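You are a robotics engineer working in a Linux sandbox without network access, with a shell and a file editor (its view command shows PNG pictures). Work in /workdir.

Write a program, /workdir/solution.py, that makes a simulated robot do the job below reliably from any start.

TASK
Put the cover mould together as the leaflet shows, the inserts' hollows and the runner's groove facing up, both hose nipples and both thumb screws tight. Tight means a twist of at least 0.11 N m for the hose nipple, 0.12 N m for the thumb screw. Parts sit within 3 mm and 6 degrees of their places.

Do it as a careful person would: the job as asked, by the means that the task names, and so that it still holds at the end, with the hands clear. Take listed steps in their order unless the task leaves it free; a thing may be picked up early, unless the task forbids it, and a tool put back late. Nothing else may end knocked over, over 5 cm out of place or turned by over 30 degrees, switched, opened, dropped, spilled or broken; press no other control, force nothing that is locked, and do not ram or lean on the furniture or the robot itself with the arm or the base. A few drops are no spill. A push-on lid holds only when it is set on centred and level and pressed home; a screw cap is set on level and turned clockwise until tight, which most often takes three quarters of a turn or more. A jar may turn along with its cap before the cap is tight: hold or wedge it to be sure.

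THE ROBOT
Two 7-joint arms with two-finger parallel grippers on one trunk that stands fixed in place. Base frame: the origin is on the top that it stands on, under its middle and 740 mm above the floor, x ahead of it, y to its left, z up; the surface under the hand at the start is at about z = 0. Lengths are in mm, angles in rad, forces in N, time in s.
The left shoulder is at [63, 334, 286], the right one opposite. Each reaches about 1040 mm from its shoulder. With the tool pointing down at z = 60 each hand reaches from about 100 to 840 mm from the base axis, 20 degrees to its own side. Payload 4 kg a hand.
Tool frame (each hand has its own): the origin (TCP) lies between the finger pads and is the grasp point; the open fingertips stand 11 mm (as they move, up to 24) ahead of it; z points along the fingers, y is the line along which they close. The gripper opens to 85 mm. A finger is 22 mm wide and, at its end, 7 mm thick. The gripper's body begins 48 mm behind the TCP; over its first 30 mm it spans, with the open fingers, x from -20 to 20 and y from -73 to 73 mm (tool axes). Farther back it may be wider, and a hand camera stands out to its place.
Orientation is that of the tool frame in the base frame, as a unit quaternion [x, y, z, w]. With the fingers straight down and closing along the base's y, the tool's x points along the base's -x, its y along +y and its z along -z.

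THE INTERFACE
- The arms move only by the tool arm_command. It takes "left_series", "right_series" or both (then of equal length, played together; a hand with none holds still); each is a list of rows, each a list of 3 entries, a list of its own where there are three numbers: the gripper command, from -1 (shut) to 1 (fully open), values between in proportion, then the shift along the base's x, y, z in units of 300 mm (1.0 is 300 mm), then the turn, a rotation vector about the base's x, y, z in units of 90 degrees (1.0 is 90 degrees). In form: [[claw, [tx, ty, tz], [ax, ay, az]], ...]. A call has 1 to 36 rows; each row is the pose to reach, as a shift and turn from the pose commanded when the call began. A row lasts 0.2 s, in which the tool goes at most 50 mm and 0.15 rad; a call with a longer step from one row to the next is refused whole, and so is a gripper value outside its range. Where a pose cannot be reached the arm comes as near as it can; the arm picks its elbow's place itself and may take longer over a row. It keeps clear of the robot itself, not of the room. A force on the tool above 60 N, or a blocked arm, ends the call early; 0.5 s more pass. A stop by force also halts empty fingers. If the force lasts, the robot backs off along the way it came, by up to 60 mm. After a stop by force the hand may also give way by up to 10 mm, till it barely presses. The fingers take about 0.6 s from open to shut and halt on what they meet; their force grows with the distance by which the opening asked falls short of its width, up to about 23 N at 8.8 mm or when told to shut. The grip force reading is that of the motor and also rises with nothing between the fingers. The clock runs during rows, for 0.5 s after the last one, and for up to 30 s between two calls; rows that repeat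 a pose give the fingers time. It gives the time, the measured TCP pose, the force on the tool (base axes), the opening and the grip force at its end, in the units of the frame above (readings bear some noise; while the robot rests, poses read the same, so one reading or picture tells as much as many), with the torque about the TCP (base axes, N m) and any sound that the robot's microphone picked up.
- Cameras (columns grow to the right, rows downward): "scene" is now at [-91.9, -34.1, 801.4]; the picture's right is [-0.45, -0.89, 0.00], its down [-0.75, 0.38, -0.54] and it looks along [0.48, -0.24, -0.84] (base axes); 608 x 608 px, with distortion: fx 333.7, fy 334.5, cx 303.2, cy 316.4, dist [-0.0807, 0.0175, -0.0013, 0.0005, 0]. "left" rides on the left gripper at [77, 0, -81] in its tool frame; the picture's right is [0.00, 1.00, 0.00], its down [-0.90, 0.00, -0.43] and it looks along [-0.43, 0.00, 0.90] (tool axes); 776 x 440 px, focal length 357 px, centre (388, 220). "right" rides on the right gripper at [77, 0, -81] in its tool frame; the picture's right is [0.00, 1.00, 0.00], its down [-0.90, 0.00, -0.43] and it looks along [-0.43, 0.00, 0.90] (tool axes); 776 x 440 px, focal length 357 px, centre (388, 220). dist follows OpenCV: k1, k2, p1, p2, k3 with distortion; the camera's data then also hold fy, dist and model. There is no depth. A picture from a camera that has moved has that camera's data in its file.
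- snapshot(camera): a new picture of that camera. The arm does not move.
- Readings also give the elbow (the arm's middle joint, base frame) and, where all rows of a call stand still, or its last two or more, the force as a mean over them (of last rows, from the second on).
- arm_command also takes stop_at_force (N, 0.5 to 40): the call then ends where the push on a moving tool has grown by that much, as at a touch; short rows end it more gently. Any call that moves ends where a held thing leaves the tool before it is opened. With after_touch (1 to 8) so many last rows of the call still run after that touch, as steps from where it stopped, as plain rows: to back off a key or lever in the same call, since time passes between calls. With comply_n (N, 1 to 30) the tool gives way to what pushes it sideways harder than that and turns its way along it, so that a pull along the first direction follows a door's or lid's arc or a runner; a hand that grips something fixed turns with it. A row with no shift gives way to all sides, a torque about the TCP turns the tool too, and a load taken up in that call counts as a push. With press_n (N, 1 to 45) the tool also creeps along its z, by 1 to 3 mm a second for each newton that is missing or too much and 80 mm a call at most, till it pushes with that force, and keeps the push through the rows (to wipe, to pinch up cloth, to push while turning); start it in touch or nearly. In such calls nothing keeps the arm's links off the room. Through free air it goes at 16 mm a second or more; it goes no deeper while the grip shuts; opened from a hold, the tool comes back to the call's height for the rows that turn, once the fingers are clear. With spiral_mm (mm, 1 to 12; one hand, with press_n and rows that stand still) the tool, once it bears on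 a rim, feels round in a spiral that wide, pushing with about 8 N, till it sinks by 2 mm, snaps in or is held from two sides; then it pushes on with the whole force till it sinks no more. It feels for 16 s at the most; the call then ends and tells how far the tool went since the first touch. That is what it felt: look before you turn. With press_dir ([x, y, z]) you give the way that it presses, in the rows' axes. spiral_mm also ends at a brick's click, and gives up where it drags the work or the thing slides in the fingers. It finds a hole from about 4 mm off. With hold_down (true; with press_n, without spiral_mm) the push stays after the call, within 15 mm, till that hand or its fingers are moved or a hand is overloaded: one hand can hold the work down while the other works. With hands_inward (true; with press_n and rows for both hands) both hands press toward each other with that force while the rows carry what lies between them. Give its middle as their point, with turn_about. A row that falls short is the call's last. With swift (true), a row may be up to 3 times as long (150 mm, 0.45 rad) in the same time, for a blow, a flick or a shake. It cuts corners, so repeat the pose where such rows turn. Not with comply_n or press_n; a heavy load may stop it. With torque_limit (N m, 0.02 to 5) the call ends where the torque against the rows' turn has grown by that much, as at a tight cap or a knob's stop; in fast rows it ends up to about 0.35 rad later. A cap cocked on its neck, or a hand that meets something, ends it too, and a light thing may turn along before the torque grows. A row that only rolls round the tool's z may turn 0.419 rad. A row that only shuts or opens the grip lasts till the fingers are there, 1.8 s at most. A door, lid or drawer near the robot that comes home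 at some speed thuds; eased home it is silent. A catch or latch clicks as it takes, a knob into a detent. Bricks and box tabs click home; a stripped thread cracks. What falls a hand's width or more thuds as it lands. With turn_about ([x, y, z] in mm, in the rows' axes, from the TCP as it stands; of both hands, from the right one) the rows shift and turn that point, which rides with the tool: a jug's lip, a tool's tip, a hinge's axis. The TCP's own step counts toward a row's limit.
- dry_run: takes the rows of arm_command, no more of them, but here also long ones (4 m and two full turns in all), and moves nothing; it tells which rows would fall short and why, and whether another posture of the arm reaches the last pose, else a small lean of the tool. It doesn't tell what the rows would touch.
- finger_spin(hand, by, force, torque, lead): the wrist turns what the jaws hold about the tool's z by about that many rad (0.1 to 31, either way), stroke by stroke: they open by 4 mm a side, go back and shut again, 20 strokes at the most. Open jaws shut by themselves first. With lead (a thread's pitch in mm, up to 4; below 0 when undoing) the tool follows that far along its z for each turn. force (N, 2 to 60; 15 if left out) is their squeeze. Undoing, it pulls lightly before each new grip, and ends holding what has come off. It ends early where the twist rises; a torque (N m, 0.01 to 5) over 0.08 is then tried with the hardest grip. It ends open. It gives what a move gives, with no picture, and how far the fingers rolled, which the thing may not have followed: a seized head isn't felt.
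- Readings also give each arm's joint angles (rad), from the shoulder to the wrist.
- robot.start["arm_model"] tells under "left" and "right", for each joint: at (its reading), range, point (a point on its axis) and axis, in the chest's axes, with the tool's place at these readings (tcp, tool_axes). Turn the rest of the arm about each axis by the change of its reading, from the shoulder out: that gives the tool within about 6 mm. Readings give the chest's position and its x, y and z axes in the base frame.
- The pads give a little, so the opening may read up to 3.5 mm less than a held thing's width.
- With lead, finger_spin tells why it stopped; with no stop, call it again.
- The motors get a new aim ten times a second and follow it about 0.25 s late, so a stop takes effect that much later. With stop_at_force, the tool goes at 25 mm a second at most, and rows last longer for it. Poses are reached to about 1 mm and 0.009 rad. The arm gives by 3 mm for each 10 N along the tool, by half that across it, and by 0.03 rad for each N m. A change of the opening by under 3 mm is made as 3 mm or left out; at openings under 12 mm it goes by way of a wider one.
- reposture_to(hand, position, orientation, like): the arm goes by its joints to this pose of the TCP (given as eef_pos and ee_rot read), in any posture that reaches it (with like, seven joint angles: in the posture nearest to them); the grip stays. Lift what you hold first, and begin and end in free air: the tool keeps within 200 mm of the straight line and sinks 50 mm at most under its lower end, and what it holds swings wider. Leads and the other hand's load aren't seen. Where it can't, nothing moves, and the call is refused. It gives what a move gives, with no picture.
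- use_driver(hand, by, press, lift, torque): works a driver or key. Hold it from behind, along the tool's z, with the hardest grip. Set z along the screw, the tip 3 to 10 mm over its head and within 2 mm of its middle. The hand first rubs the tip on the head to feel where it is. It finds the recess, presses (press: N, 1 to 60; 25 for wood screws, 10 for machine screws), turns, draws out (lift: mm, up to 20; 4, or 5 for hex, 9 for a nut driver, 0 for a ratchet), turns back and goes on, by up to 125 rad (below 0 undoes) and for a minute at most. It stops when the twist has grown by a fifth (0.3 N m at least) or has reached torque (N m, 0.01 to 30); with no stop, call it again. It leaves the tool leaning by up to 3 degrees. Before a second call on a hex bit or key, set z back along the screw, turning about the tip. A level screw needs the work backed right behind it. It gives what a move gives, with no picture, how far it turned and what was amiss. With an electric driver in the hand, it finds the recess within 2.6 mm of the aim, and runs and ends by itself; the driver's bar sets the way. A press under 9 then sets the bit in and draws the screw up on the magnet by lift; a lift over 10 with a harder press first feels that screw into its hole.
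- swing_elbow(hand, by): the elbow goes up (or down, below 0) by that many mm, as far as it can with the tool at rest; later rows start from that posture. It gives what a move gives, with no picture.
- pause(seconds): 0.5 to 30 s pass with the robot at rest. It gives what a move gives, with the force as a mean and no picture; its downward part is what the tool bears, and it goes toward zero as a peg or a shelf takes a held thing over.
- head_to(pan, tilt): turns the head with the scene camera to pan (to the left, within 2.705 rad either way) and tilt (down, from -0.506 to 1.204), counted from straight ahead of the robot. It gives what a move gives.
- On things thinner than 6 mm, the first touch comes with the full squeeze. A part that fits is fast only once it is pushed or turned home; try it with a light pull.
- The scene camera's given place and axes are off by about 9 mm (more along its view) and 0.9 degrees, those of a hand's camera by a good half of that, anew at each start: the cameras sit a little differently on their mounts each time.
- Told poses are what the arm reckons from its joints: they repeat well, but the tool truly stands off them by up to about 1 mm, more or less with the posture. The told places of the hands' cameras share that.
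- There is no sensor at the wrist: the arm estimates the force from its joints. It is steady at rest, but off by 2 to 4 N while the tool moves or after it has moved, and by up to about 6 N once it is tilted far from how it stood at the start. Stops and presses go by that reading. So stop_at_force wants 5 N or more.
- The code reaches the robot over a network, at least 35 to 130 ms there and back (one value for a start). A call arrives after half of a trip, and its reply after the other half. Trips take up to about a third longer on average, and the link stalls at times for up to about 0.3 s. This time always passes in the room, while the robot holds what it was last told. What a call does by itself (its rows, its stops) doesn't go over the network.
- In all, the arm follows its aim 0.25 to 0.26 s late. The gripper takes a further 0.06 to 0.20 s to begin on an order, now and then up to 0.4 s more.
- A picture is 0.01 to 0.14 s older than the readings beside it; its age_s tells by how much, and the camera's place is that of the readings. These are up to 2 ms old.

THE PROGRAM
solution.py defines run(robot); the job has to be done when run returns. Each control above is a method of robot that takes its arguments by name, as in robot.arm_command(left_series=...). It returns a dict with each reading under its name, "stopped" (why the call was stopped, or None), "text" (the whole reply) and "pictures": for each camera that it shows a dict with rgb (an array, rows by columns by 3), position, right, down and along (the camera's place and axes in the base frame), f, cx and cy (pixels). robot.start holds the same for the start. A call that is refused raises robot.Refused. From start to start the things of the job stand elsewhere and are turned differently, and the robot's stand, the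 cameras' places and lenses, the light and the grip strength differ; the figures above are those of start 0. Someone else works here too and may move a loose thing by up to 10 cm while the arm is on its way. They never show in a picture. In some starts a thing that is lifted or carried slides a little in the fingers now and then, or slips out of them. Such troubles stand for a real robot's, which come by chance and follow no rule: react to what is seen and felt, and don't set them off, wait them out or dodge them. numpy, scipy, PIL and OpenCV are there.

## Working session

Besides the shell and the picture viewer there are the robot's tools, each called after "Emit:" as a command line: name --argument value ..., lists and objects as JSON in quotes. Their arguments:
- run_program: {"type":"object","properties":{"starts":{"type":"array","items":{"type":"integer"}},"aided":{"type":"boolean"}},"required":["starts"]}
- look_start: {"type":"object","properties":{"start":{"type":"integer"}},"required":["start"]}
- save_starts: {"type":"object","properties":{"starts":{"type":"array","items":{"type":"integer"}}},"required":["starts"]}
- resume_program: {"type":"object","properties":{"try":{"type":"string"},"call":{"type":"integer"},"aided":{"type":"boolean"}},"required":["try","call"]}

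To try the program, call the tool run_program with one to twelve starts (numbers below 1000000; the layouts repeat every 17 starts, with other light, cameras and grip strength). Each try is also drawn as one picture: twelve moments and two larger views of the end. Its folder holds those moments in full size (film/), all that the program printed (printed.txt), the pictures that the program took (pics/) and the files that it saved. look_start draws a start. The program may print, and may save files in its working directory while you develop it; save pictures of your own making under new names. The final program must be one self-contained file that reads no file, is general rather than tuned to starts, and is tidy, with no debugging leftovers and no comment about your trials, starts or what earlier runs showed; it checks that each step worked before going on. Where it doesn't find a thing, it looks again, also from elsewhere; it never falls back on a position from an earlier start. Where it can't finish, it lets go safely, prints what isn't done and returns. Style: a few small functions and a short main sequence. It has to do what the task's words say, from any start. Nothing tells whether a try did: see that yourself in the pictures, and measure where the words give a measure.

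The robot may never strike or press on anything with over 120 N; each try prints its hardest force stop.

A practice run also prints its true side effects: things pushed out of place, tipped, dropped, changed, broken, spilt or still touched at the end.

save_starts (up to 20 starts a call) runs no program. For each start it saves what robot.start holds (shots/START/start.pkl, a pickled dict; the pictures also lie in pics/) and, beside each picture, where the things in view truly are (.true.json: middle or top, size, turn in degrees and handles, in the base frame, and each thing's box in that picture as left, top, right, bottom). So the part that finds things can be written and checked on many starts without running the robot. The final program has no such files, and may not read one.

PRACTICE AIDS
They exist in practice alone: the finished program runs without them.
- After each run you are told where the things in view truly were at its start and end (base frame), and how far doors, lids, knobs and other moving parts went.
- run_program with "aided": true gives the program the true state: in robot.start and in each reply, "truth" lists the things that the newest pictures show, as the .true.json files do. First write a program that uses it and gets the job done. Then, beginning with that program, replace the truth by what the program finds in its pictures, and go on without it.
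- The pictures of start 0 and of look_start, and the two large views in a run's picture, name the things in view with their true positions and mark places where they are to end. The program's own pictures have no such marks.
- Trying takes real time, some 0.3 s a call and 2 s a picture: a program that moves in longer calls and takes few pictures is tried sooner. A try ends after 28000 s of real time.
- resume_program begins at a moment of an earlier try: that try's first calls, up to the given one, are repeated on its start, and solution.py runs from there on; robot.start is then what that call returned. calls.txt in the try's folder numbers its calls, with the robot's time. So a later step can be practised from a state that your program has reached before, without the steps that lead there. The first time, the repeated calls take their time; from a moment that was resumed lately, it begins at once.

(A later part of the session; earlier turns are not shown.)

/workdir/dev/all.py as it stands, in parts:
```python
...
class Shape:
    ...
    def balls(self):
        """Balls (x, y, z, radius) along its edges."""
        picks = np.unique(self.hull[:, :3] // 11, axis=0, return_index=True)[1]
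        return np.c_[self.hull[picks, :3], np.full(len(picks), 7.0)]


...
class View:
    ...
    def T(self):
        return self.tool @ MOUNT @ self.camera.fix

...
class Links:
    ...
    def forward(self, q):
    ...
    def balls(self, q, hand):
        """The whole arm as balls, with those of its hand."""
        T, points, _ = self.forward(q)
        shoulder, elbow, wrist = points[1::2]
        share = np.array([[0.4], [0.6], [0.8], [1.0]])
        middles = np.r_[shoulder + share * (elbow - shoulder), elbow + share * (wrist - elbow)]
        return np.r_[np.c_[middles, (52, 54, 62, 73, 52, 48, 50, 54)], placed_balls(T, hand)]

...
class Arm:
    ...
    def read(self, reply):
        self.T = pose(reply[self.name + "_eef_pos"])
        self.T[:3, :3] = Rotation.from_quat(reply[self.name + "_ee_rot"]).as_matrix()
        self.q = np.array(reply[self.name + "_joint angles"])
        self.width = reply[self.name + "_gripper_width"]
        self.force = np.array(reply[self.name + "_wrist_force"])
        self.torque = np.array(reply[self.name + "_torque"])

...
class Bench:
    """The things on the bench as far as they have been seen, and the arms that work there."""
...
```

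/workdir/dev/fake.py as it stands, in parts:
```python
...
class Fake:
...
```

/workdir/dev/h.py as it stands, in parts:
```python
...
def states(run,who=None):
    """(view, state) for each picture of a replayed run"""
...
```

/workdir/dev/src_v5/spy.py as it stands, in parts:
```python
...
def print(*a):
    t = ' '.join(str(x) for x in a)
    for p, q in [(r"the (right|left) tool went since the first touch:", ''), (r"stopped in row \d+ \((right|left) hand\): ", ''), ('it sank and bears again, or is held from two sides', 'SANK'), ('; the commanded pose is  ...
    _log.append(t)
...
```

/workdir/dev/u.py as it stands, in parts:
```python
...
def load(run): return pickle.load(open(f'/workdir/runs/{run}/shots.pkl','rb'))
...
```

```bash
cd /workdir/dev; cat cc.py; python3 cc.py 019_start42 376 384 | cut -c1-250; echo; python3 cc.py 019_start34 290 294 | cut -c1-250; python3 cc.py 019_start41 593 597 | cut -c1-250;  python3 cc.py 019_start49 202 206 | cut -c1-250
```

```text
# cc.py run a b : calls in brief
import pickle,sys,numpy as np
np.set_printoptions(precision=1,suppress=True,linewidth=200)
last={}
for n,c,k,r in pickle.load(open(f'/workdir/runs/{sys.argv[1]}/calls.pkl','rb')):
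    h='left' if 'left_series' in k or k.get('hand')=='left' else 'right'; p=np.array(r[h+'_eef_pos']); rows=k.get(h+'_series')
    if int(sys.argv[2])<=n<=int(sys.argv[3]):
        d=np.array(rows[-1][1])*300 if rows else 0
        print(n,h[0],c[:3],len(rows or []),[a[:6] for a in k if a in('press_n','spiral_mm','stop_at_force')],'t%.1f'%(r['t']-last['t']),'d',d,'at',p,'err',p-last[h+'_eef_pos']-d if rows else '','F',np.array(r[h+'_wrist_force']),r[h+'_gripper_width'],(r['stopped'] or '')[:40])
    last=r
376 r arm 1 [] t1.7 d [0. 0. 0.] at [ 459.2 -294.3   30.7] err [-0.3  0.1  0. ] F [-5.2  3.   3.7] 44.0 
377 r arm 3 [] t1.2 d [ 0.  0. 48.] at [ 459.1 -294.9   78.8] err [-0.1 -0.6  0.1] F [-2.1  2.8 -3. ] 44.0 
378 r arm 3 [] t1.4 d [ 0.  0. 45.] at [ 459.5 -294.7  124.5] err [0.4 0.2 0.7] F [-0.9  1.6 -2.9] 44.0 
379 r rep 0 [] t1.9 d 0 at [ 300.  -318.1  123.7] err  F [-0.1  1.1 -0.9] 44.0 
380 r arm 3 [] t1.2 d [ 0.1 -1.4 -1.5] at [ 299.4 -319.4  122.1] err [-0.7  0.1 -0.1] F [-0.1  1.3 -1.8] 44.0 
382 r arm 5 [] t1.9 d [  0.1  -0.  -17.9] at [ 299.5 -319.5  104.3] err [ 0.  -0.1  0.1] F [-1.2  0.8 -3.1] 44.0 
383 r arm 27 ['press_'] t6.0 d [0. 0. 0.] at [ 299.7 -319.5   79.6] err [  0.2   0.  -24.7] F [-0.9  1.8 -2.9] 44.0 
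384 r arm 9 [] t2.4 d [ 0.2  0.1 42.7] at [ 299.6 -319.5  121.8] err [-0.3 -0.1 -0.5] F [-0.4  0.7 -3.3] 44.0 

290 r rep 0 [] t3.9 d 0 at [ 170.7 -593.6  251.6] err  F [-0.2  1.2 -0.8] 36.5 
291 r arm 7 [] t2.1 d [  -0.4   -9.8 -169.3] at [ 170.2 -602.7   83.9] err [-0.1  0.7  1.6] F [0.5 3.8 0.6] 36.5 
293 r arm 6 ['stop_a'] t1.5 d [ -0.3  -0.9 -49.5] at [ 169.8 -602.9   79.6] err [-0.1  0.7 45.2] F [-1.6  2.3 -0.6] 36.5 stopped in row 2 (right hand): the force
294 r arm 8 [] t2.5 d [ 0.   0.  60.4] at [ 169.4 -602.1  138.3] err [-0.4  0.8 -1.7] F [-0.4  4.5 -4.3] 36.5 
593 r rep 0 [] t1.7 d 0 at [ 334.5 -413.    82.8] err  F [1.5 2.7 0. ] 42.0 
594 r arm 3 [] t1.2 d [ 0.4 -1.2  0.1] at [ 335.2 -413.4   82.9] err [0.3 0.8 0. ] F [ 1.6  4.3 -1.1] 42.0 
596 r arm 6 ['stop_a'] t1.4 d [ -0.    0.4 -48. ] at [ 335.5 -412.8   77.7] err [ 0.3  0.2 42.8] F [0.5 1.8 1.9] 42.0 stopped in row 2 (right hand): the force
597 r arm 8 [] t2.2 d [ 0.   0.  62.3] at [ 335.6 -413.1  140.4] err [ 0.1 -0.3  0.4] F [ 1.4  4.8 -0.5] 42.0 
202 r rep 0 [] t1.5 d 0 at [ 418.4 -702.8   82.7] err  F [3.9 7.  0.1] 36.4 
203 r arm 3 [] t1.1 d [-1.5 -3.3 -0.3] at [ 418.3 -703.3   82.5] err [1.4 2.8 0.1] F [ 4.1 11.   1. ] 36.4 
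205 r arm 6 ['stop_a'] t1.2 d [  0.1  -0.1 -48. ] at [ 418.9 -703.9   81.6] err [ 0.5 -0.5 47.1] F [ 0.8  1.7 -1.4] 36.4 stopped in row 1 (right hand): the force
206 r arm 8 [] t2.2 d [ 0.   0.  58.4] at [ 418.9 -703.7  140.8] err [0.  0.2 0.8] F [ 2.5  1.  -1. ] 36.4 
```

```bash
cd /workdir/dev; cat h.py | head -60; cat c11.py; cat v.py
```

```text
"""offline harness: loads the dev build"""
import sys,types,json,time,numpy as np
from fake import Fake
from u import *
S=types.ModuleType('S'); sys.modules['S']=S; exec(open('/workdir/dev/all.py').read()+open('/workdir/dev/src/spy.py').read(),S.__dict__); del S.print
globals().update({k:v for k,v in S.__dict__.items() if k[0]!='_'})
S.SPY=types.SimpleNamespace(truth=[],n=0,seen={})
def truth(s): return json.load(open(f'/workdir/shots/{s%17}/pics/000_scene.true.json'))['things']
def baseof(s):
    pil=[t['centre'] for t in truth(s) if t['name']=='guide pillar'][0]; return Thing(BASE,pose((pil[0]-10,pil[1]+193,0)))
def setup(run,n=16):
    s=int(run.split('start')[1]); P=load(run); b=Bench(Fake(s%17,S)); cams={a.name:a.camera for a in b.arms}
    def mk(p):
        if 'rgb' not in p: p['rgb']=cv2.imdecode(p['png'],1)
        v=View(p,p['tp'],p['w'],cams[p['hand']]); v.n=p.get('n'); v.truth=p.get('truth'); return v
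    V=[mk(p) for p in P[:n]]
    base=baseof(s)
    for _ in 'ab': base=align(base,[v for v in V if v.camera is cams['right']][:6],[])
    b.base=base; b.bounds=find_bounds(V,base,b.free)
    return b,V,lambda n:mk(next(p for p in P if p['n']>=n))
def show(v,things,box=None,s=1,others=()):
    im=v.rgb.clip(0,255).astype('u1')
    if box is not None: im=zoom(im,*box,s)
    for t in things:
        u=v.edges_of(t,[o for o in others if o is not t])[1]
        if box is not None: u=(u-box[:2]+box[2])*s+(s-1)/2
        for a in u: cv2.circle(im,tuple(int(round(k*16)) for k in a),8,(255,0,255),-1,cv2.LINE_AA,4)
    return im
SH={s.name:s for s in [*KIT,BASE,WALL,LEAFLET,NEIGHBOURS]}
def states(run,who=None):
    """(view, state) for each picture of a replayed run"""
    st=pickle.load(open(f'/workdir/runs/{run}/states.pkl','rb')); greys={'left':[],'right':[]}
    for p in load(run):
        s=st.get(p['n'])
        if s and (not who or s['who'] in who or p['n'] in who or len(greys[p['hand']])<4):
            c=Camera(); c.greys=greys[p['hand']]; c.fix=s['fix']; p['rgb']=cv2.imdecode(p['png'],1); v=View(p,p['tp'],p['w'],c); v.n=p['n']; v.truth=p.get('truth') or []; v.w=p['w']; del p['rgb']
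            if not who or s['who'] in who or p['n'] in who: yield v,types.SimpleNamespace(who=s['who'],**{k:[Thing(SH[n],T) for n,T in s[k] if n in SH] for k in('mould','loose','held','bounds')})
from h import *
run=sys.argv[1]; b=Bench(Fake(int(run.split('start')[1])%17,S))
for n,c,k,r in pickle.load(open(f'/workdir/runs/{run}/calls.pkl','rb')):
    if int(sys.argv[2])<=n<=int(sys.argv[3]):
        a=b.arms['left_series' in k or k.get('hand')=='left']; a.read(r); B=a.balls(); g=Solids(b.body[1:]).gap(B[:,:3])-B[:,3]
        print(n,a.name[0],c[:3],a.T[:3,3].round(),'z',a.T[:3,2],'q',a.q,'like',np.array(k['like'])-a.q if 'like' in k and abs(k['like']-a.q).max()>.03 else '','gap',g.argmin(),g.min().round())
# v.py run n1 n2 ... : montage of the pictures taken at (or just after) these call numbers
import sys
from u import *
S=loadp(sys.argv[1]); ns=[int(a) for a in sys.argv[2:]]
P=[next((p for p in S if p['n']>=n),S[-1]) for n in ns]; k=1 if len(P)<=4 else .66
grid([cv2.resize(p['rgb'],None,fx=k,fy=k,interpolation=cv2.INTER_AREA) for p in P],cols=2 if len(P)<=4 else 3,labels=[(p['n'],p['tp'].round().tolist()) for p in P])
```

```bash
cd /workdir/dev; cat > w1.py <<'EOF'
# hand near the right wall: force vs gap
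from h import *
import glob
Y0={0:-220,12:-220,14:-220,3:-470,4:-520,5:-120,6:-470,8:-320,15:-320,16:-120}
for run in sys.argv[1:]:
  for d in sorted(glob.glob(f'/workdir/runs/{run}*')):
    s=int(d.split('start')[1]); wall=Y0.get(s%17,-20)-417
    b=Bench(Fake(s%17,S)); st=pickle.load(open(d+'/states.pkl','rb'))
    print(d,wall)
    for n,c,k,r in pickle.load(open(d+'/calls.pkl','rb')):
        if 'left_series' in k or k.get('hand')=='left': continue
        a=b.arms[0]; a.read(r); B=a.balls(); g=B[:,1]-B[:,3]-wall
        if g.min()<6 and (a.force[1]>3.5 or g.min()<0):
            last=st[max([m for m in st if m<=n],default=min(st))]
            w=[T[1,3] for nm,T in last['bounds'] if nm=='wall']
            print('  ',n,c[:3],a.T[:3,3].round(),'x',a.T[:3,0],'z',a.T[:3,2],'w %.0f'%a.width,'F',a.force,'ball',g.argmin()-8,'gap %.1f'%g.min(),'est',w[1:2])
EOF
OMP_NUM_THREADS=1 python3 w1.py 019 | cut -c1-190 | head -80
```

```text
/workdir/runs/019_start34 -637
/workdir/runs/019_start36 -437
/workdir/runs/019_start39 -537
/workdir/runs/019_start41 -437
   594 arm [ 335. -413.   83.] x [ 0.12  0.95 -0.3 ] z [-0.04 -0.3  -0.95] w 42 F [ 1.6  4.3 -1.1] ball 19 gap 4.1 est [np.float64(-435.0)]
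   597 arm [ 336. -413.  140.] x [ 0.12  0.95 -0.3 ] z [-0.04 -0.3  -0.95] w 42 F [ 1.4  4.8 -0.5] ball 19 gap 3.8 est [np.float64(-435.0)]
/workdir/runs/019_start42 -737
   9 arm [ 169. -663.  314.] x [-1. -0. -0.] z [ 0.  0. -1.] w 85 F [0.  0.  0.1] ball 18 gap -2.0 est []
/workdir/runs/019_start47 -437
/workdir/runs/019_start49 -737
/workdir/runs/019_start50 -537
/workdir/runs/019_start52 -437
```

```bash
cd /workdir/dev; sed -i 's/if g.min()<6 and (a.force\[1\]>3.5 or g.min()<0):/if g.min()<25 and a.force[1]>3.3 and a.width>k.get("right_series",[[0]])[-1][0]*42.5+40 and a.width<k.get("right_series",[[0]])[-1][0]*42.5+45:/' w1.py; OMP_NUM_THREADS=1 python3 w1.py 019 017 | sed 's/np.float64//' | cut -c1-190 | head -80
```

```text
/workdir/runs/019_start34 -637
   291 arm [ 170. -603.   84.] x [ 0.37  0.91 -0.21] z [-0.07 -0.2  -0.98] w 36 F [0.5 3.8 0.6] ball 29 gap 8.9 est [(-635.0)]
   294 arm [ 169. -602.  138.] x [ 0.36  0.91 -0.21] z [-0.08 -0.19 -0.98] w 36 F [-0.4  4.5 -4.3] ball 29 gap 9.3 est [(-635.0)]
   295 arm [ 169. -602.  138.] x [ 0.36  0.91 -0.21] z [-0.08 -0.19 -0.98] w 36 F [-0.3  4.4 -4.3] ball 29 gap 9.3 est [(-635.0)]
/workdir/runs/019_start36 -437
/workdir/runs/019_start39 -537
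/workdir/runs/019_start41 -437
   594 arm [ 335. -413.   83.] x [ 0.12  0.95 -0.3 ] z [-0.04 -0.3  -0.95] w 42 F [ 1.6  4.3 -1.1] ball 19 gap 4.1 est [(-435.0)]
   597 arm [ 336. -413.  140.] x [ 0.12  0.95 -0.3 ] z [-0.04 -0.3  -0.95] w 42 F [ 1.4  4.8 -0.5] ball 19 gap 3.8 est [(-435.0)]
/workdir/runs/019_start42 -737
/workdir/runs/019_start47 -437
/workdir/runs/019_start49 -737
   203 arm [ 418. -703.   82.] x [ 0.26  0.94 -0.22] z [-0.05 -0.21 -0.98] w 36 F [ 4.1 11.   1. ] ball 28 gap 12.8 est [(-735.0)]
/workdir/runs/019_start50 -537
   404 rep [ 427. -444.  101.] x [ 0.93 -0.38 -0.  ] z [-0.  0. -1.] w 41 F [-0.1  3.8 -2.3] ball 2 gap 20.4 est [(-539.0)]
/workdir/runs/019_start52 -437
/workdir/runs/017_start31 -637
/workdir/runs/017_start33 -537
/workdir/runs/017_start35 -437
/workdir/runs/017_start37 -887
/workdir/runs/017_start38 -937
/workdir/runs/017_start40 -887
/workdir/runs/017_start43 -437
```

```bash
cd /workdir/dev; python3 c11.py 019_start49 198 235 | cut -c1-200; python3 v.py 019_start49 204 209 212 215; grep -A22 "met something" ../runs/019_start49/log.txt | cut -c1-150
```

```text
198 r arm [ 300. -440.  104.] z [ 0. -0. -1.] q [-0.59  0.28 -0.18  2.37  0.11  0.49  0.66] like  gap 0 56.0
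200 r arm [ 300. -440.  105.] z [ 0. -0. -1.] q [-0.59  0.28 -0.19  2.37  0.11  0.5   0.66] like  gap 0 56.0
201 r rep [ 544. -622.  229.] z [ 0.34 -0.29 -0.9 ] q [-0.61  0.41 -0.15  1.73  0.29  0.58  1.65] like  gap 0 49.0
202 r rep [ 418. -703.   83.] z [-0.05 -0.2  -0.98] q [-0.7   0.69 -0.01  1.68  0.3   0.7   1.78] like  gap 0 32.0
203 r arm [ 418. -703.   82.] z [-0.05 -0.21 -0.98] q [-0.69  0.69  0.    1.68  0.31  0.7   1.77] like  gap 0 32.0
205 r arm [ 419. -704.   82.] z [-0.05 -0.22 -0.97] q [-0.68  0.69  0.01  1.69  0.32  0.68  1.76] like  gap 0 32.0
206 r arm [ 419. -704.  141.] z [-0.05 -0.21 -0.98] q [-0.7   0.6  -0.02  1.63  0.29  0.84  1.81] like  gap 0 37.0
207 r arm [ 419. -704.  380.] z [-0.05 -0.21 -0.98] q [-0.72  0.42 -0.06  1.11  0.23  1.52  1.97] like  gap 0 47.0
208 r rep [ 401. -655.  380.] z [ 0.16 -0.39 -0.9 ] q [-0.28  0.1   0.37  1.62  0.21  1.06 -0.6 ] like  gap 0 61.0
209 r arm [ 394. -654.  164.] z [ 0.17 -0.39 -0.9 ] q [-0.32  0.36  0.39  2.09  0.22  0.34 -0.71] like  gap 0 51.0
210 r arm [ 395. -654.  164.] z [ 0.17 -0.39 -0.9 ] q [-0.32  0.36  0.39  2.09  0.22  0.34 -0.71] like  gap 0 51.0
212 r arm [ 395. -654.  164.] z [ 0.17 -0.39 -0.9 ] q [-0.32  0.36  0.39  2.09  0.22  0.34 -0.71] like  gap 0 51.0
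213 r rep [ 470. -655.  157.] z [-0.3  -0.3  -0.91] q [-0.45  0.74 -0.02  1.36  0.45  1.24  1.02] like  gap 0 31.0
214 r arm [ 469. -656.  157.] z [-0.3  -0.3  -0.91] q [-0.45  0.74 -0.02  1.36  0.45  1.23  1.02] like  gap 0 31.0
216 r arm [ 469. -656.  157.] z [-0.3  -0.3  -0.91] q [-0.45  0.74 -0.02  1.36  0.45  1.23  1.02] like  gap 0 31.0
217 r rep [ 457. -628.  212.] z [-0.1  -0.43 -0.9 ] q [-0.37  0.48  0.01  1.66  0.54  1.   -1.52] like  gap 0 44.0
218 r rep [ 441. -652.  164.] z [-0.16 -0.39 -0.91] q [-0.41  0.58  0.03  1.66  0.53  0.95 -1.84] like [-0.02 -0.   -0.03  0.    0.02  0.01 -0.01] gap 0 38.0
219 r arm [ 440. -654.  163.] z [-0.16 -0.39 -0.9 ] q [-0.42  0.58  0.04  1.67  0.53  0.95 -1.84] like  gap 0 38.0
221 r arm [ 440. -654.  163.] z [-0.16 -0.39 -0.9 ] q [-0.42  0.58  0.04  1.67  0.53  0.95 -1.84] like  gap 0 38.0
222 r rep [ 322. -264.  184.] z [-0.16 -0.39 -0.91] q [ 0.54  0.33  0.01  2.01  0.28  1.17 -2.65] like  gap 0 53.0
223 r arm [ 322. -266.  184.] z [-0.16 -0.39 -0.91] q [ 0.53  0.33  0.01  2.01  0.28  1.17 -2.65] like  gap 0 53.0
225 r arm [ 322. -266.  184.] z [-0.16 -0.39 -0.91] q [ 0.53  0.33  0.01  2.01  0.28  1.17 -2.65] like  gap 0 53.0
226 r rep [ 306. -324.  195.] z [-0.  0. -1.] q [ 0.05  0.01  0.04  2.26 -0.    0.87 -0.8 ] like [-0.03 -0.   -0.04  0.    0.   -0.   -0.01] gap 0 62.0
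227 r arm [ 306. -325.  195.] z [-0.  0. -1.] q [ 0.05  0.01  0.04  2.26 -0.    0.87 -0.79] like  gap 0 62.0
229 r arm [ 306. -325.  195.] z [-0.  0. -1.] q [ 0.05  0.01  0.04  2.26 -0.    0.87 -0.79] like  gap 0 62.0
230 r rep [ 292. -315.  195.] z [ 0. -0. -1.] q [ 0.08 -0.02  0.02  2.29  0.    0.87  2.69] like  gap 9 61.0
231 r arm [ 292. -317.  195.] z [ 0. -0. -1.] q [ 0.08 -0.02  0.03  2.29  0.    0.87  2.7 ] like  gap 9 61.0
233 r arm [ 292. -317.  195.] z [ 0. -0. -1.] q [ 0.08 -0.02  0.03  2.29  0.    0.87  2.7 ] like  gap 9 61.0
234 r rep [ 393. -499.  158.] z [-0.02 -0.22 -0.98] q [-0.44  0.34 -0.18  2.04  0.41  0.78  2.15] like  gap 0 53.0
235 r rep [ 414. -706.   86.] z [ 0.   -0.29 -0.96] q [-0.94  0.69 -0.39  1.79  0.81  0.68  1.59] like  gap 0 33.0
Setback: the right hand met something on its way down
TROUBLE [ 418.9 -703.9 81.6] 36.4 # 205
  inspect runner bar 0.9 0.79 267
  inspect cavity insert 0.2 0.89 278
  inspect cavity insert 0.2 0.91 269
  inspect cavity insert 0.6 0.89 275
  inspect cavity insert 0.3 0.91 258
== hose nipple right [ 415.81 -710.76 20. ] 1.0 lean 0.30 w 22.2 # 232
  pre [ 0.06 0.46 0 0 0 0 ] 0.88
  hand (([-0.09, 0 , 0 ]), 0.91) (([-0.14, 0.08, 0.11]), 0.91) 22.1 [(([ 0.39, -0.37, -0.46]), 1)]
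  host [ 0.09 -0.15 0 ] 0.91 145
  pressed {} [-0.02 0.47 0.15 0.15 0.03 0 ] [-0.3 0.4 6.7] 22.1
  host [-0.06 0.2 0.01] 0.95 124
  seat 0.0 [-0.41 3.01 0 ] 0.65 [([300.0, -199.0, 46.0], -121.0, 0)]
  seat 1.875 [-0.21 1.75 0 ] 0.84 [([300.0, -199.0, 46.0], -121.0, 0)]
  seat 3.75 [0.1 0.36 0 ] 0.97 [([300.0, -199.0, 46.0], -121.0, 0)]
  turning right lean 0.00
  host [-0.45 -0.45 -0.13] 0.94 114
   #277 finger_spin  15.9s ['fingers rolled: 1.187', 'stopped: TWIST']
   #280 finger_spin  11.9s ['fingers rolled: 0.035', 'stopped: TWIST']
  spun 18.69 0.2
  host [-0.34 -0.78 -0.08] 0.96 116
  seat 0.0 [-0.17 -0.35 0 ] 0.89 [([300.0, -199.0, 43.0], -121.0, 0)]
```

View /workdir/view/m.png

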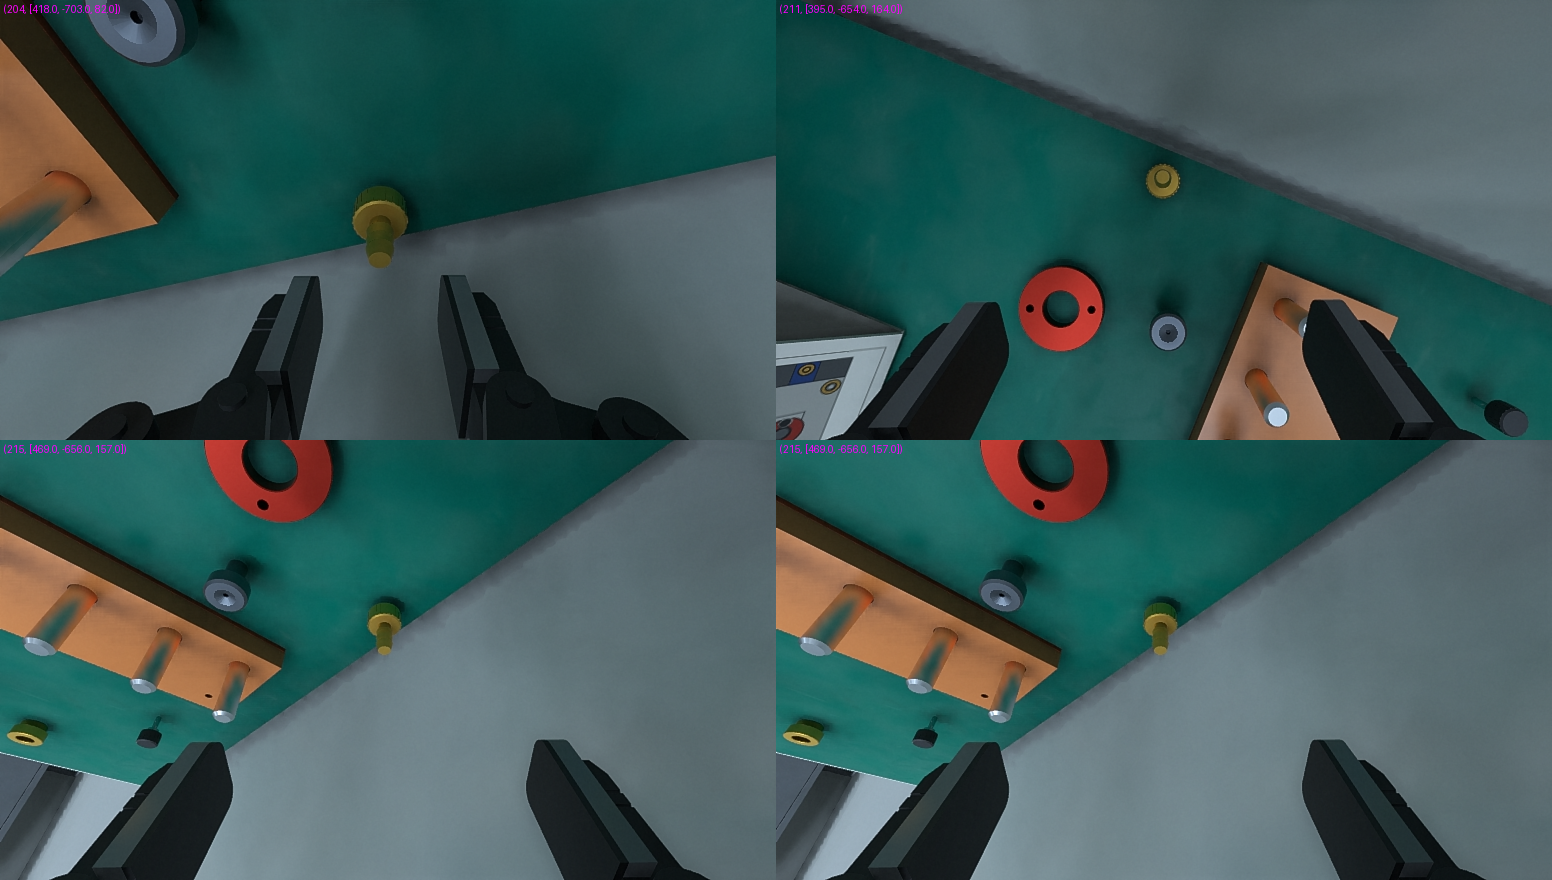

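```bash
cd /workdir/dev; cat > w2.py <<'EOF'
from h import *
for run,ns in [('019_start49',range(200,208)),('019_start34',range(290,297)),('019_start41',range(592,599))]:
    b=Bench(Fake(int(run.split('start')[1])%17,S)); a=b.arms[0]
    for n,c,k,r in pickle.load(open(f'/workdir/runs/{run}/calls.pkl','rb')):
        if n in ns:
            a.read(r); T,P,A=a.links.forward(a.q)
            print(n,c[:3],a.T[:3,3],'F',a.force,'tq',a.torque,'wrist',P[5].round(),'axis5',A[5],'elbow',P[3].round())
EOF
python3 w2.py
```

```text
200 arm [ 299.7 -440.5  104.7] F [-0.7  0.2 -1.6] tq [ 0.09 -0.09 -0.34] wrist [ 299. -440.  414.] axis5 [ 0.31  0.95 -0.  ] elbow [ 154. -399.  690.]
201 rep [ 543.6 -622.1  228.8] F [0.  0.  0.1] tq [0.3  0.05 0.01] wrist [ 438. -534.  506.] axis5 [ 0.3   0.94 -0.18] elbow [ 193. -429.  673.]
202 rep [ 418.4 -702.8   82.7] F [3.9 7.  0.1] tq [-0.62  0.41  0.06] wrist [ 434. -640.  385.] axis5 [ 0.45  0.87 -0.21] elbow [ 261. -506.  611.]
203 arm [ 418.3 -703.3   82.5] F [ 4.1 11.   1. ] tq [-1.01  0.55  0.2 ] wrist [ 436. -638.  385.] axis5 [ 0.44  0.87 -0.21] elbow [ 263. -504.  611.]
205 arm [ 418.9 -703.9   81.6] F [ 0.8  1.7 -1.4] tq [-0.21  0.03  0.09] wrist [ 435. -636.  383.] axis5 [ 0.43  0.88 -0.22] elbow [ 264. -502.  611.]
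206 arm [ 418.9 -703.7  140.8] F [ 2.5  1.  -1. ] tq [ 0.13  0.21 -0.28] wrist [ 436. -638.  443.] axis5 [ 0.47  0.85 -0.21] elbow [ 237. -487.  634.]
207 arm [ 418.7 -703.7  379.8] F [ 0.2  1.  -2.4] tq [-0.07 -0.01 -0.12] wrist [ 435. -638.  682.] axis5 [ 0.62  0.76 -0.2 ] elbow [ 185. -448.  670.]
290 rep [ 170.7 -593.6  251.6] F [-0.2  1.2 -0.8] tq [-0.14 -0.14  0.13] wrist [ 193. -537.  556.] axis5 [ 0.83  0.53 -0.16] elbow [  59. -295.  705.]
291 arm [ 170.2 -602.7   83.9] F [0.5 3.8 0.6] tq [-0.52  0.02 -0.03] wrist [ 192. -541.  386.] axis5 [ 0.13  0.97 -0.21] elbow [ 104. -471.  680.]
293 arm [ 169.8 -602.9   79.6] F [-1.6  2.3 -0.6] tq [-0.27 -0.26 -0.09] wrist [ 194. -541.  382.] axis5 [ 0.09  0.97 -0.21] elbow [ 111. -475.  678.]
294 arm [ 169.4 -602.1  138.3] F [-0.4  4.5 -4.3] tq [-0.4  -0.05 -0.04] wrist [ 193. -544.  441.] axis5 [ 0.48  0.85 -0.2 ] elbow [  64. -416.  698.]
295 arm [ 169.4 -602.1  138.3] F [-0.3  4.4 -4.3] tq [-0.39 -0.04 -0.04] wrist [ 193. -544.  441.] axis5 [ 0.48  0.85 -0.2 ] elbow [  64. -416.  698.]
296 rep [ 186.2 -570.8  164.4] F [ 0.7  0.3 -2.3] tq [-0.27  0.13  0.  ] wrist [ 224. -471.  455.] axis5 [ 0.16  0.93 -0.34] elbow [  71. -359.  706.]
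592 rep [ 463.6 -214.6  171.3] F [-0.7  2.4 -0.5] tq [-0.38 -0.06 -0.18] wrist [ 361. -204.  463.] axis5 [-0.63  0.74 -0.25] elbow [ 167. -300.  692.]
593 rep [ 334.5 -413.    82.8] F [1.5 2.7 0. ] tq [-0.46  0.31 -0.12] wrist [ 347. -321.  378.] axis5 [-0.58  0.78 -0.22] elbow [ 231. -331.  670.]
594 arm [ 335.2 -413.4   82.9] F [ 1.6  4.3 -1.1] tq [-0.54  0.27 -0.11] wrist [ 347. -320.  378.] axis5 [-0.59  0.78 -0.22] elbow [ 232. -330.  670.]
596 arm [ 335.5 -412.8   77.7] F [0.5 1.8 1.9] tq [-0.11  0.01 -0.03] wrist [ 348. -322.  373.] axis5 [-0.59  0.77 -0.22] elbow [ 237. -330.  668.]
597 arm [ 335.6 -413.1  140.4] F [ 1.4  4.8 -0.5] tq [-0.55  0.11 -0.14] wrist [ 347. -322.  436.] axis5 [-0.42  0.87 -0.25] elbow [ 166. -341.  693.]
598 arm [ 351.1 -381.4  169.7] F [-0.2  2.5  1.2] tq [-0.37 -0.13  0.  ] wrist [ 377. -322.  472.] axis5 [-0.23  0.96 -0.17] elbow [ 157. -342.  695.]
```

```bash
cd /workdir/dev; cat > w3.py <<'EOF'
from h import *
import glob,os
Y0={0:-220,12:-220,14:-220,3:-470,4:-520,5:-120,6:-470,8:-320,15:-320,16:-120}
out=[]
for d in sorted(glob.glob('/workdir/runs/01[2-9]*')):
    if not os.path.exists(d+'/calls.pkl'): continue
    s=int(d.split('start')[1].split('_')[0]); wall=Y0.get(s%17,-20)-417
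    for n,c,k,r in pickle.load(open(d+'/calls.pkl','rb')):
        if 'left_series' in k or k.get('hand')=='left' or r['right_eef_pos'][2]<60: continue
        R=Rotation.from_quat(r['right_ee_rot']).as_matrix(); p=np.array(r['right_eef_pos'])
        g=(p-105*R[:,2])[1]-wall
        if g<63: out.append((g,d[14:],n,-R[1],p[1]-wall,r['right_wrist_force'][1],r['right_torque'][0]))
for o in sorted(out,key=lambda o:o[0]): print('%.1f %s %d %s tcp %.0f F %.1f tq %.2f'%o)
EOF
python3 w3.py | head -70
```

```text
54.8 017_start40 697 [-0.9   0.38  0.18] tcp 36 F 0.7 tq -0.06
54.8 019_start34 294 [-0.91  0.37  0.19] tcp 35 F 4.5 tq -0.40
54.8 019_start34 295 [-0.91  0.37  0.19] tcp 35 F 4.4 tq -0.39
54.9 017_start40 701 [-0.91  0.38  0.18] tcp 36 F -0.3 tq -0.04
55.0 019_start34 291 [-0.91  0.37  0.2 ] tcp 34 F 3.8 tq -0.52
55.0 017_start40 702 [-0.91  0.38  0.18] tcp 36 F -0.2 tq -0.02
55.0 019_start41 597 [-0.95  0.12  0.3 ] tcp 24 F 4.8 tq -0.55
55.1 019_start34 293 [-0.91  0.37  0.2 ] tcp 34 F 2.3 tq -0.27
55.2 019_start41 593 [-0.95  0.12  0.3 ] tcp 24 F 2.7 tq -0.46
55.2 019_start41 594 [-0.95  0.12  0.3 ] tcp 24 F 4.3 tq -0.54
55.4 019_start41 596 [-0.95  0.12  0.3 ] tcp 24 F 1.8 tq -0.11
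55.6 019_start49 202 [-0.95  0.25  0.2 ] tcp 34 F 7.0 tq -0.62
55.7 019_start49 203 [-0.94  0.26  0.21] tcp 34 F 11.0 tq -1.01
55.8 019_start49 206 [-0.94  0.26  0.21] tcp 33 F 1.0 tq 0.13
55.8 019_start49 207 [-0.94  0.26  0.21] tcp 33 F 1.0 tq -0.07
56.1 019_start49 205 [-0.94  0.26  0.22] tcp 33 F 1.7 tq -0.21
58.2 017_start40 696 [-0.9   0.38  0.18] tcp 39 F -1.7 tq 0.36
58.5 019_start49 236 [-0.96  0.01  0.29] tcp 28 F -0.1 tq -0.02
58.7 019_start49 241 [-0.95  0.01  0.3 ] tcp 27 F 0.6 tq 0.10
58.7 019_start49 240 [-0.96  0.01  0.3 ] tcp 28 F 0.1 tq 0.18
59.8 017_start38 456 [-0.94  0.27  0.19] tcp 40 F 0.8 tq -0.21
60.4 017_start37 522 [-0.95  0.26  0.19] tcp 40 F 0.2 tq 0.13
60.4 019_start39 411 [-0.91  0.39  0.09] tcp 51 F 0.5 tq 0.01
60.8 017_start38 461 [-0.94  0.27  0.19] tcp 41 F -0.8 tq 0.15
60.9 019_start39 415 [-0.92  0.39  0.09] tcp 51 F -0.6 tq 0.07
60.9 019_start39 416 [-0.92  0.39  0.09] tcp 51 F 0.4 tq -0.03
60.9 017_start37 523 [-0.95  0.26  0.19] tcp 41 F 0.4 tq 0.09
60.9 017_start37 528 [-0.95  0.26  0.19] tcp 41 F -0.5 tq 0.16
61.0 019_start49 235 [-0.96 -0.    0.29] tcp 30 F 2.4 tq -0.02
61.2 017_start38 455 [-0.95  0.26  0.19] tcp 42 F -0.5 tq -0.03
61.2 017_start38 460 [-0.94  0.27  0.19] tcp 41 F 0.2 tq -0.14
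61.2 017_start37 527 [-0.95  0.26  0.19] tcp 41 F 0.1 tq 0.06
61.3 019_start39 410 [-0.91  0.39  0.09] tcp 52 F 0.9 tq -0.16
62.5 019_start42 691 [-0.95  0.26  0.19] tcp 43 F 2.0 tq 0.01
62.6 019_start34 290 [-0.91  0.37  0.18] tcp 43 F 1.2 tq -0.14
62.9 019_start42 687 [-0.95  0.26  0.19] tcp 43 F 2.7 tq -0.23
62.9 019_start42 692 [-0.95  0.26  0.19] tcp 43 F 1.2 tq 0.19
```

```bash
cd /workdir/dev; cat > w4.py <<'EOF'
import glob,os,pickle,numpy as np
out=[]
for d in sorted(glob.glob('/workdir/runs/01[4-9]*')):
    if not os.path.exists(d+'/calls.pkl'): continue
    C=pickle.load(open(d+'/calls.pkl','rb'))
    for (n0,c0,k0,r0),(n,c,k,r),(n2,c2,k2,r2) in zip(C,C[1:],C[2:]):
        if k.get('press_n')==8:
            h='left' if 'left_series' in k else 'right'; rows=len(k[h+'_series'])
            out.append((r[h+'_wrist_force'][2],r0[h+'_wrist_force'][2],(rows-6)*1.5+.75,r0[h+'_eef_pos'][2]-r[h+'_eef_pos'][2],r[h+'_gripper_width'],'spiral_mm' in k2,d[14:],n))
A=np.array([o[:6] for o in out]); print(len(A),np.percentile(A[:,0],[0,1,5,25,50,75,100]),np.percentile(A[:,1],[0,1,5,25,50,75,100]))
for o in sorted(out):
    if o[0]<3.5 or o[5] or o[2]-o[3]>2.5: print('F %.1f F0 %.1f depth %.0f sank %.1f w %.0f spiral %s %s %d'%o)
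EOF
python3 w4.py
```

```text
320 [-3.8   -2.5    1.385  5.25   6.8    7.8   10.   ] [-8.1   -6.981 -4.7   -2.3   -0.95   0.9    3.7  ]
F -3.8 F0 -1.5 depth 32 sank 28.6 w 44 spiral False 019_start42 511
F -2.9 F0 -3.4 depth 32 sank 24.9 w 44 spiral False 019_start42 387
F -2.9 F0 -3.1 depth 32 sank 24.7 w 44 spiral False 019_start42 383
F -2.5 F0 -3.1 depth 32 sank 23.6 w 44 spiral False 019_start42 391
F -2.5 F0 -3.0 depth 32 sank 25.7 w 44 spiral False 019_start42 447
F -1.8 F0 -1.9 depth 32 sank 20.5 w 44 spiral False 019_start42 455
F -0.9 F0 -1.1 depth 20 sank 19.0 w 20 spiral False 019_start42 160
F -0.5 F0 -1.2 depth 32 sank 12.8 w 44 spiral False 019_start42 451
F -0.2 F0 -1.0 depth 32 sank 33.1 w 27 spiral False 017_start31 542
F 0.2 F0 -0.7 depth 20 sank 18.4 w 20 spiral True 019_start39 158
F 0.2 F0 1.5 depth 20 sank 19.4 w 14 spiral False 019_start39 78
F 0.4 F0 -6.1 depth 32 sank 32.0 w 44 spiral False 019_start47 388
F 0.6 F0 -6.3 depth 32 sank 31.7 w 44 spiral False 017_start40 530
F 0.6 F0 -1.5 depth 20 sank 19.6 w 20 spiral False 019_start39 95
F 0.6 F0 0.0 depth 20 sank 13.1 w 20 spiral True 019_start42 95
F 1.1 F0 2.2 depth 32 sank 30.2 w 28 spiral True 019_start39 438
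F 1.4 F0 2.8 depth 32 sank 27.5 w 28 spiral True 019_start39 421
F 1.6 F0 2.4 depth 32 sank 27.3 w 27 spiral True 017_start35 472
F 1.7 F0 1.8 depth 20 sank 18.4 w 14 spiral False 019_start39 291
F 1.8 F0 -8.1 depth 32 sank 31.9 w 44 spiral False 017_start33 377
F 1.8 F0 -2.7 depth 32 sank 31.1 w 44 spiral False 019_start39 371
F 1.8 F0 1.4 depth 32 sank 25.6 w 28 spiral True 019_start42 527
F 1.9 F0 2.3 depth 32 sank 28.7 w 27 spiral True 019_start39 387
F 2.0 F0 1.2 depth 32 sank 29.4 w 28 spiral True 017_start35 489
F 2.1 F0 3.7 depth 20 sank 17.6 w 14 spiral True 019_start42 353
F 2.2 F0 -7.1 depth 32 sank 31.8 w 44 spiral False 019_start52 450
F 2.2 F0 -3.3 depth 32 sank 32.0 w 44 spiral False 017_start35 438
F 2.3 F0 1.1 depth 20 sank 18.3 w 14 spiral True 019_start42 318
F 2.3 F0 1.3 depth 32 sank 29.7 w 27 spiral True 017_start35 454
F 2.5 F0 -6.2 depth 32 sank 32.1 w 44 spiral False 017_start31 524
F 2.8 F0 -7.0 depth 31 sank 30.8 w 44 spiral False 017_start38 400
F 2.9 F0 -5.7 depth 32 sank 32.0 w 44 spiral False 017_start37 453
F 2.9 F0 -2.2 depth 20 sank 20.0 w 20 spiral False 019_start42 183
F 3.0 F0 2.0 depth 32 sank 26.4 w 28 spiral True 019_start42 583
F 3.1 F0 -6.1 depth 32 sank 31.3 w 44 spiral False 019_start50 380
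F 3.2 F0 -1.9 depth 20 sank 19.1 w 20 spiral False 017_start31 209
F 3.2 F0 1.7 depth 22 sank 20.6 w 24 spiral False 019_start39 455
F 3.3 F0 -5.8 depth 32 sank 31.7 w 44 spiral False 017_start43 369
F 3.4 F0 -2.2 depth 32 sank 32.0 w 44 spiral False 019_start36 428
F 3.9 F0 2.6 depth 20 sank 12.9 w 14 spiral True 019_start42 298
F 5.0 F0 -3.3 depth 20 sank 18.1 w 20 spiral True 019_start47 196
F 6.0 F0 -1.2 depth 22 sank 18.3 w 24 spiral True 017_start31 620
F 6.0 F0 0.5 depth 20 sank 2.6 w 14 spiral True 019_start36 126
F 6.8 F0 1.8 depth 20 sank 17.4 w 14 spiral True 017_start35 374
F 7.2 F0 1.0 depth 20 sank 17.6 w 14 spiral True 017_start43 306
F 7.5 F0 -3.1 depth 32 sank 5.9 w 27 spiral True 017_start38 468
F 7.8 F0 -1.0 depth 13 sank 3.6 w 18 spiral True 017_start37 569
F 7.8 F0 3.0 depth 32 sank 2.1 w 28 spiral True 019_start42 545
F 8.6 F0 0.0 depth 11 sank 2.6 w 18 spiral True 017_start37 633
```

```bash
cd /workdir/runs; for s in 34 41 50 52; do echo "== $s"; grep -B3 -A3 "REFUSED\|no clear way" 019_*start$s/log.txt | cut -c1-170; done; cat ../dev/rp2.py
```

```text
== 34
  inspect cavity insert 0.3 0.94 281
  inspect cavity insert 0.1 0.90 274
== hose nipple right [ 168.12 -608.01 20. ] 1.0 lean 0.20 w 22.2 # 320
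Setback: the right arm has no clear way
TROUBLE [ 291.7 -220.1 195.5] 85.2 # 320
  inspect runner bar 0.1 0.81 253
  inspect cavity insert 0.1 0.87 276
--
  inspect cavity insert 0.3 0.92 276
  inspect cavity insert 0.2 0.92 273
== hose nipple right [ 168.12 -608.01 20. ] 1.0 lean 0.20 w 22.2 # 344
Setback: the right arm has no clear way
TROUBLE [ 307.2 -216.4 195.5] 84.8 # 344
  inspect runner bar 0.0 0.80 283
  inspect cavity insert 0.2 0.87 263
== 41
  found hose nipple [159.68 0.71 11.1 ] [ 0.71 -0.71 0 ] 0.66 []
== hose nipple right [159.68 0.71 11.1 ] 0.0 lean 0.80 w 22.2 # 315
  pre [ 0 0.03 0.41 -0.71 0 0 ] 0.62
REFUSED 12 [ 0 0.74 -0.82 2.27 -0.57 0.47 2.21] [309.88 91.46 79.68] # 325
REFUSED 25 [0 0.73 -0.82 2.27 -0.57 0.49 2.2 ] [309.88 91.46 79.68] # 327
REFUSED 45 [-0.03 0.65 -0.85 2.25 -0.57 0.57 2.15] [309.88 91.46 79.68] # 329
Setback: the right arm has no clear way
TROUBLE [166.5 -7. 149.6] 21.5 # 329
   #334 arm_command {'stop_at_force': 5} 2.2s ["TOUCH"]
  found hose nipple [159.67 -0.35 20. ] [0 0 1.] 0.78 []
== 50
  seat 0.0 [0.06 0.03 0 ] 0.9 [([155.0, -41.0, 51.0], 31.0, 0)]
== guide bush right [ 29.5 -409.03 9. ] 1.0 lean 0.80 w 27.6 # 419
  pre [-0.97 -0.18 0 0 0 0 ] 0.69
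Setback: the right arm has no clear way
TROUBLE [ 15.1 -409.8 81.5] 27.6 # 434
   #443 arm_command {'stop_at_force': 5} 2.4s ["TOUCH"]
  found guide bush [339.87 1.06 9. ] [0 0 1.] 0.88 [([340.0, 1.0, 9.0], -155.0, 0)]
--
  seat 0.0 [ 0.13 -0.13 0 ] 0.87 [([246.0, -198.0, 51.0], -119.0, 0)]
== guide bush right [ 81.48 -483.01 9. ] 1.0 lean 1.00 w 27.6 # 490
  pre [-0.23 -0.33 0 0 0 0 ] 0.87
REFUSED 12 [ 0.68 0.53 1.23 2.32 0.31 1.26 -2.32] [257.31 -53.7 123.27] # 499
REFUSED 25 [ 0.26 0.35 0.51 2.06 -0.38 1.07 -1.19] [257.31 -53.7 123.27] # 502
REFUSED 45 [ 0.28 0.29 0.53 2.01 -0.34 1.16 -1.25] [257.31 -53.7 123.27] # 504
Setback: the right arm has no clear way
TROUBLE [ 349.6 -309.6 193.3] 27.2 # 504
   #508 arm_command {'stop_at_force': 5} 2.2s ["TOUCH"]
  found guide bush [ 339.48 -121.51 9. ] [0 0 1.] 0.8 [([340.0, -122.0, 9.0], 10.0, 0)]
== 52
  found hose nipple [160.57 19.62 12.73] [ 0.05 -1. -0.01] 0.65 []
== hose nipple left [160.57 19.62 12.73] -0.0 lean 0.80 w 22.2 # 247
  pre [0 -0.92 -0.23 1.01 0 0.01] 0.45
REFUSED 12 [ 0.95 1.06 -0.84 1.43 0.55 1.76 2.76] [291.23 91.45 83.08] # 262
REFUSED 25 [ 0.95 1.05 -0.85 1.43 0.54 1.77 2.76] [291.23 91.45 83.08] # 264
REFUSED 45 [ 0.95 1.05 -0.85 1.43 0.54 1.77 2.76] [291.23 91.45 83.08] # 266
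Setback: the left arm has no clear way
TROUBLE [159.2 6.9 127.8] 21.5 # 266
REFUSED 12 [ 0.95 1.05 -0.85 1.43 0.54 1.77 2.76] [163.04 7.5 58.08] # 268
   #274 arm_command {'stop_at_force': 5} 2.3s ["TOUCH"]
  found hose nipple [159.12 21.79 20. ] [ 0 0 1.] 0.75 []
  inspect runner bar 0.3 0.73 269
"""replays a run with its own solution.py; saves for each picture the state of the bench then (states.pkl)"""
import sys,types,pickle,os,numpy as np,cv2,traceback
def replay(run):
    D=f'/workdir/runs/{run}/'; S=types.ModuleType('R'); sys.modules['R']=S; exec(open(D+'solution.py').read(),S.__dict__)
    calls={c[0]:c for c in pickle.load(open(D+'calls.pkl','rb'))}; shots={p['n']:p for p in pickle.load(open(D+'shots.pkl','rb'))}
    class R:
        class Refused(Exception): pass
        start=pickle.load(open(D+'start.pkl','rb')); n=0; truth=[]; seen={}
        def __getattr__(s,name):
            def f(**k):
                R.n+=1
                if name=='snapshot': p=shots[R.n]; return dict(pictures={k['camera']:dict(p,rgb=cv2.imdecode(p['png'],1))})
                if R.n not in calls:
                    a=B[0].active; L=a.links; qs=np.linspace(a.q,k['like'],9); print(a.q,np.array(k['like']))
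                    for q in qs: b=L.balls(q,a.hand()); g=S.Solids(B[0].body).gap(b[8:,:3])-b[8:,3]; u=np.linalg.norm(b[8:,None,:3]-b[:6,:3],axis=2)-b[8:,3:]-b[:6,3]; print(L.forward(q)[0][:3,3],g.argmin(),g.min().round(),u.min(0),u.argmin(0))
                    raise SystemExit
                assert calls[R.n][1]==name,(R.n,name); return calls[R.n][3]
            return f
    S.SPY=R; out={}; B=[]; init=S.Bench.__init__
    def ini(b,r): init(b,r); B.append(b)
    S.Bench.__init__=ini; view=S.Arm.view; L=lambda ts:[(t.shape.name,t.T.copy()) for t in ts if t]
    def vw(a):
        v=view(a); b=B[0]; out[R.n]=dict(who=sys._getframe(1).f_code.co_name,fix=a.camera.fix.copy(),mould=L(b.mould),loose=L(b.loose),bounds=L(b.bounds),held=L([a.held])); return v
    S.Arm.view=vw
    try: S._run(R())
    except Exception: print(traceback.format_exc()[-300:])
    print(run,R.n,len(out)); pickle.dump(out,open(D+'states.pkl','wb'))
for r in sys.argv[1:]: replay(r)
```

```bash
cd /workdir/runs; grep "^== hose" 019_start34/log.txt; ls 019_start41; grep -i -m5 "refus" 019_start41/calls.txt 019_start50/calls.txt 019_start52/calls.txt | cut -c1-300; sed -n 322,330p 019_start41/calls.txt | cut -c1-200; cd ../dev; (OMP_NUM_THREADS=1 timeout 500 python3 rp2.py 019_start41 > /tmp/a.txt 2>&1 &  OMP_NUM_THREADS=1 timeout 500 python3 rp2.py 019_start52 > /tmp/b.txt 2>&1; wait); cat /tmp/a.txt /tmp/b.txt | cut -c1-170
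```

```text
== hose nipple right [ 192.75 -187.97 20. ] 1.0 lean 0.20 w 22.2 # 206
== hose nipple right [ 168.18 -608.1 20. ] 1.0 lean 0.20 w 22.2 # 282
== hose nipple right [ 168.12 -608.01 20. ] 1.0 lean 0.20 w 22.2 # 320
== hose nipple right [ 168.12 -608.01 20. ] 1.0 lean 0.20 w 22.2 # 344
== hose nipple right [ 168.12 -608.01 20. ] 1.0 lean 0.80 w 22.2 # 368
calls.pkl
calls.txt
film
film.png
log.txt
pics
printed.txt
shots.pkl
solution.py
start.pkl
states.pkl
322 842.9 s arm_command
323 844.1 s arm_command
324 845.8 s arm_command
325 847.2 s arm_command
326 848.7 s arm_command
327 849.9 s arm_command
328 853.8 s reposture_to
329 857.8 s reposture_to
330 859.0 s arm_command
[ 0.    0.74 -0.82  2.27 -0.57  0.47  2.21] [ 0.58  0.78 -0.    1.72 -0.92  1.09 -0.73]
[167.92  -6.92 119.27] 48 85.0 [178.54 195.45 227.21 270.44 166.39 108.23] [7 7 7 7 7 7]
[183.17   3.65 113.35] 58 81.0 [192.23 203.07 229.23 268.08 164.3  106.4 ] [7 7 7 7 7 7]
[199.67  14.66 108.42] 58 77.0 [205.99 210.82 231.21 265.38 161.9  104.3 ] [7 7 7 7 7 7]
[217.27  26.14 104.8 ] 56 73.0 [219.76 218.65 233.12 262.35 159.2  101.93] [7 7 7 7 7 7]
[235.72  38.14 102.86] 56 69.0 [233.47 226.53 234.97 258.99 156.2   99.3 ] [7 7 7 7 7 7]
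[254.65  50.71 102.99] 40 68.0 [247.05 234.41 236.74 255.31 152.91  96.4 ] [7 7 7 7 7 7]
[273.61  63.93 105.57] 40 69.0 [260.44 242.23 238.43 251.33 149.33  93.24] [7 7 7 7 7 7]
[292.04  77.88 110.93] 40 74.0 [273.56 249.94 240.   247.06 145.47  89.83] [7 7 7 7 7 7]
[309.28  92.6  119.35] 36 83.0 [286.34 257.48 241.45 242.5  141.34  86.17] [7 7 7 7 7 7]
[ 0.95  1.06 -0.84  1.43  0.55  1.76  2.76] [1.39 0.67 0.   2.01 0.72 1.11 0.43]
[159.39   5.95 118.48] 18 53.0 [166.28 146.49 150.19 165.89  92.49  42.91] [1 1 1 2 2 7]
[171.15  15.29 106.3 ] 3 53.0 [170.59 161.98 168.48 180.55  99.91  48.66] [1 1 2 2 7 7]
[186.14  24.93  98.1 ] 1 38.0 [183.42 182.43 180.5  199.81 105.94  54.23] [1 2 2 2 7 7]
[203.35  34.78  93.91] 1 32.0 [202.6  190.79 197.09 210.58 111.81  59.61] [1 2 2 7 7 7]
[221.76  44.88  93.51] 1 36.0 [208.12 203.44 209.3  216.62 117.5   64.79] [2 2 7 7 7 7]
[240.43  55.38  96.47] 1 47.0 [216.29 215.87 209.92 222.5  122.98  69.76] [2 7 7 7 7 7]
[258.49  66.49 102.17] 2 60.0 [225.79 210.75 210.47 228.18 128.25  74.5 ] [6 7 7 7 7 7]
[275.22  78.43 109.88] 48 69.0 [216.98 205.52 210.95 233.65 133.28  79.01] [7 7 7 7 7 7]
[290.01  91.37 118.73] 40 79.0 [206.17 200.2  211.33 238.87 138.06  83.27] [7 7 7 7 7 7]
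```

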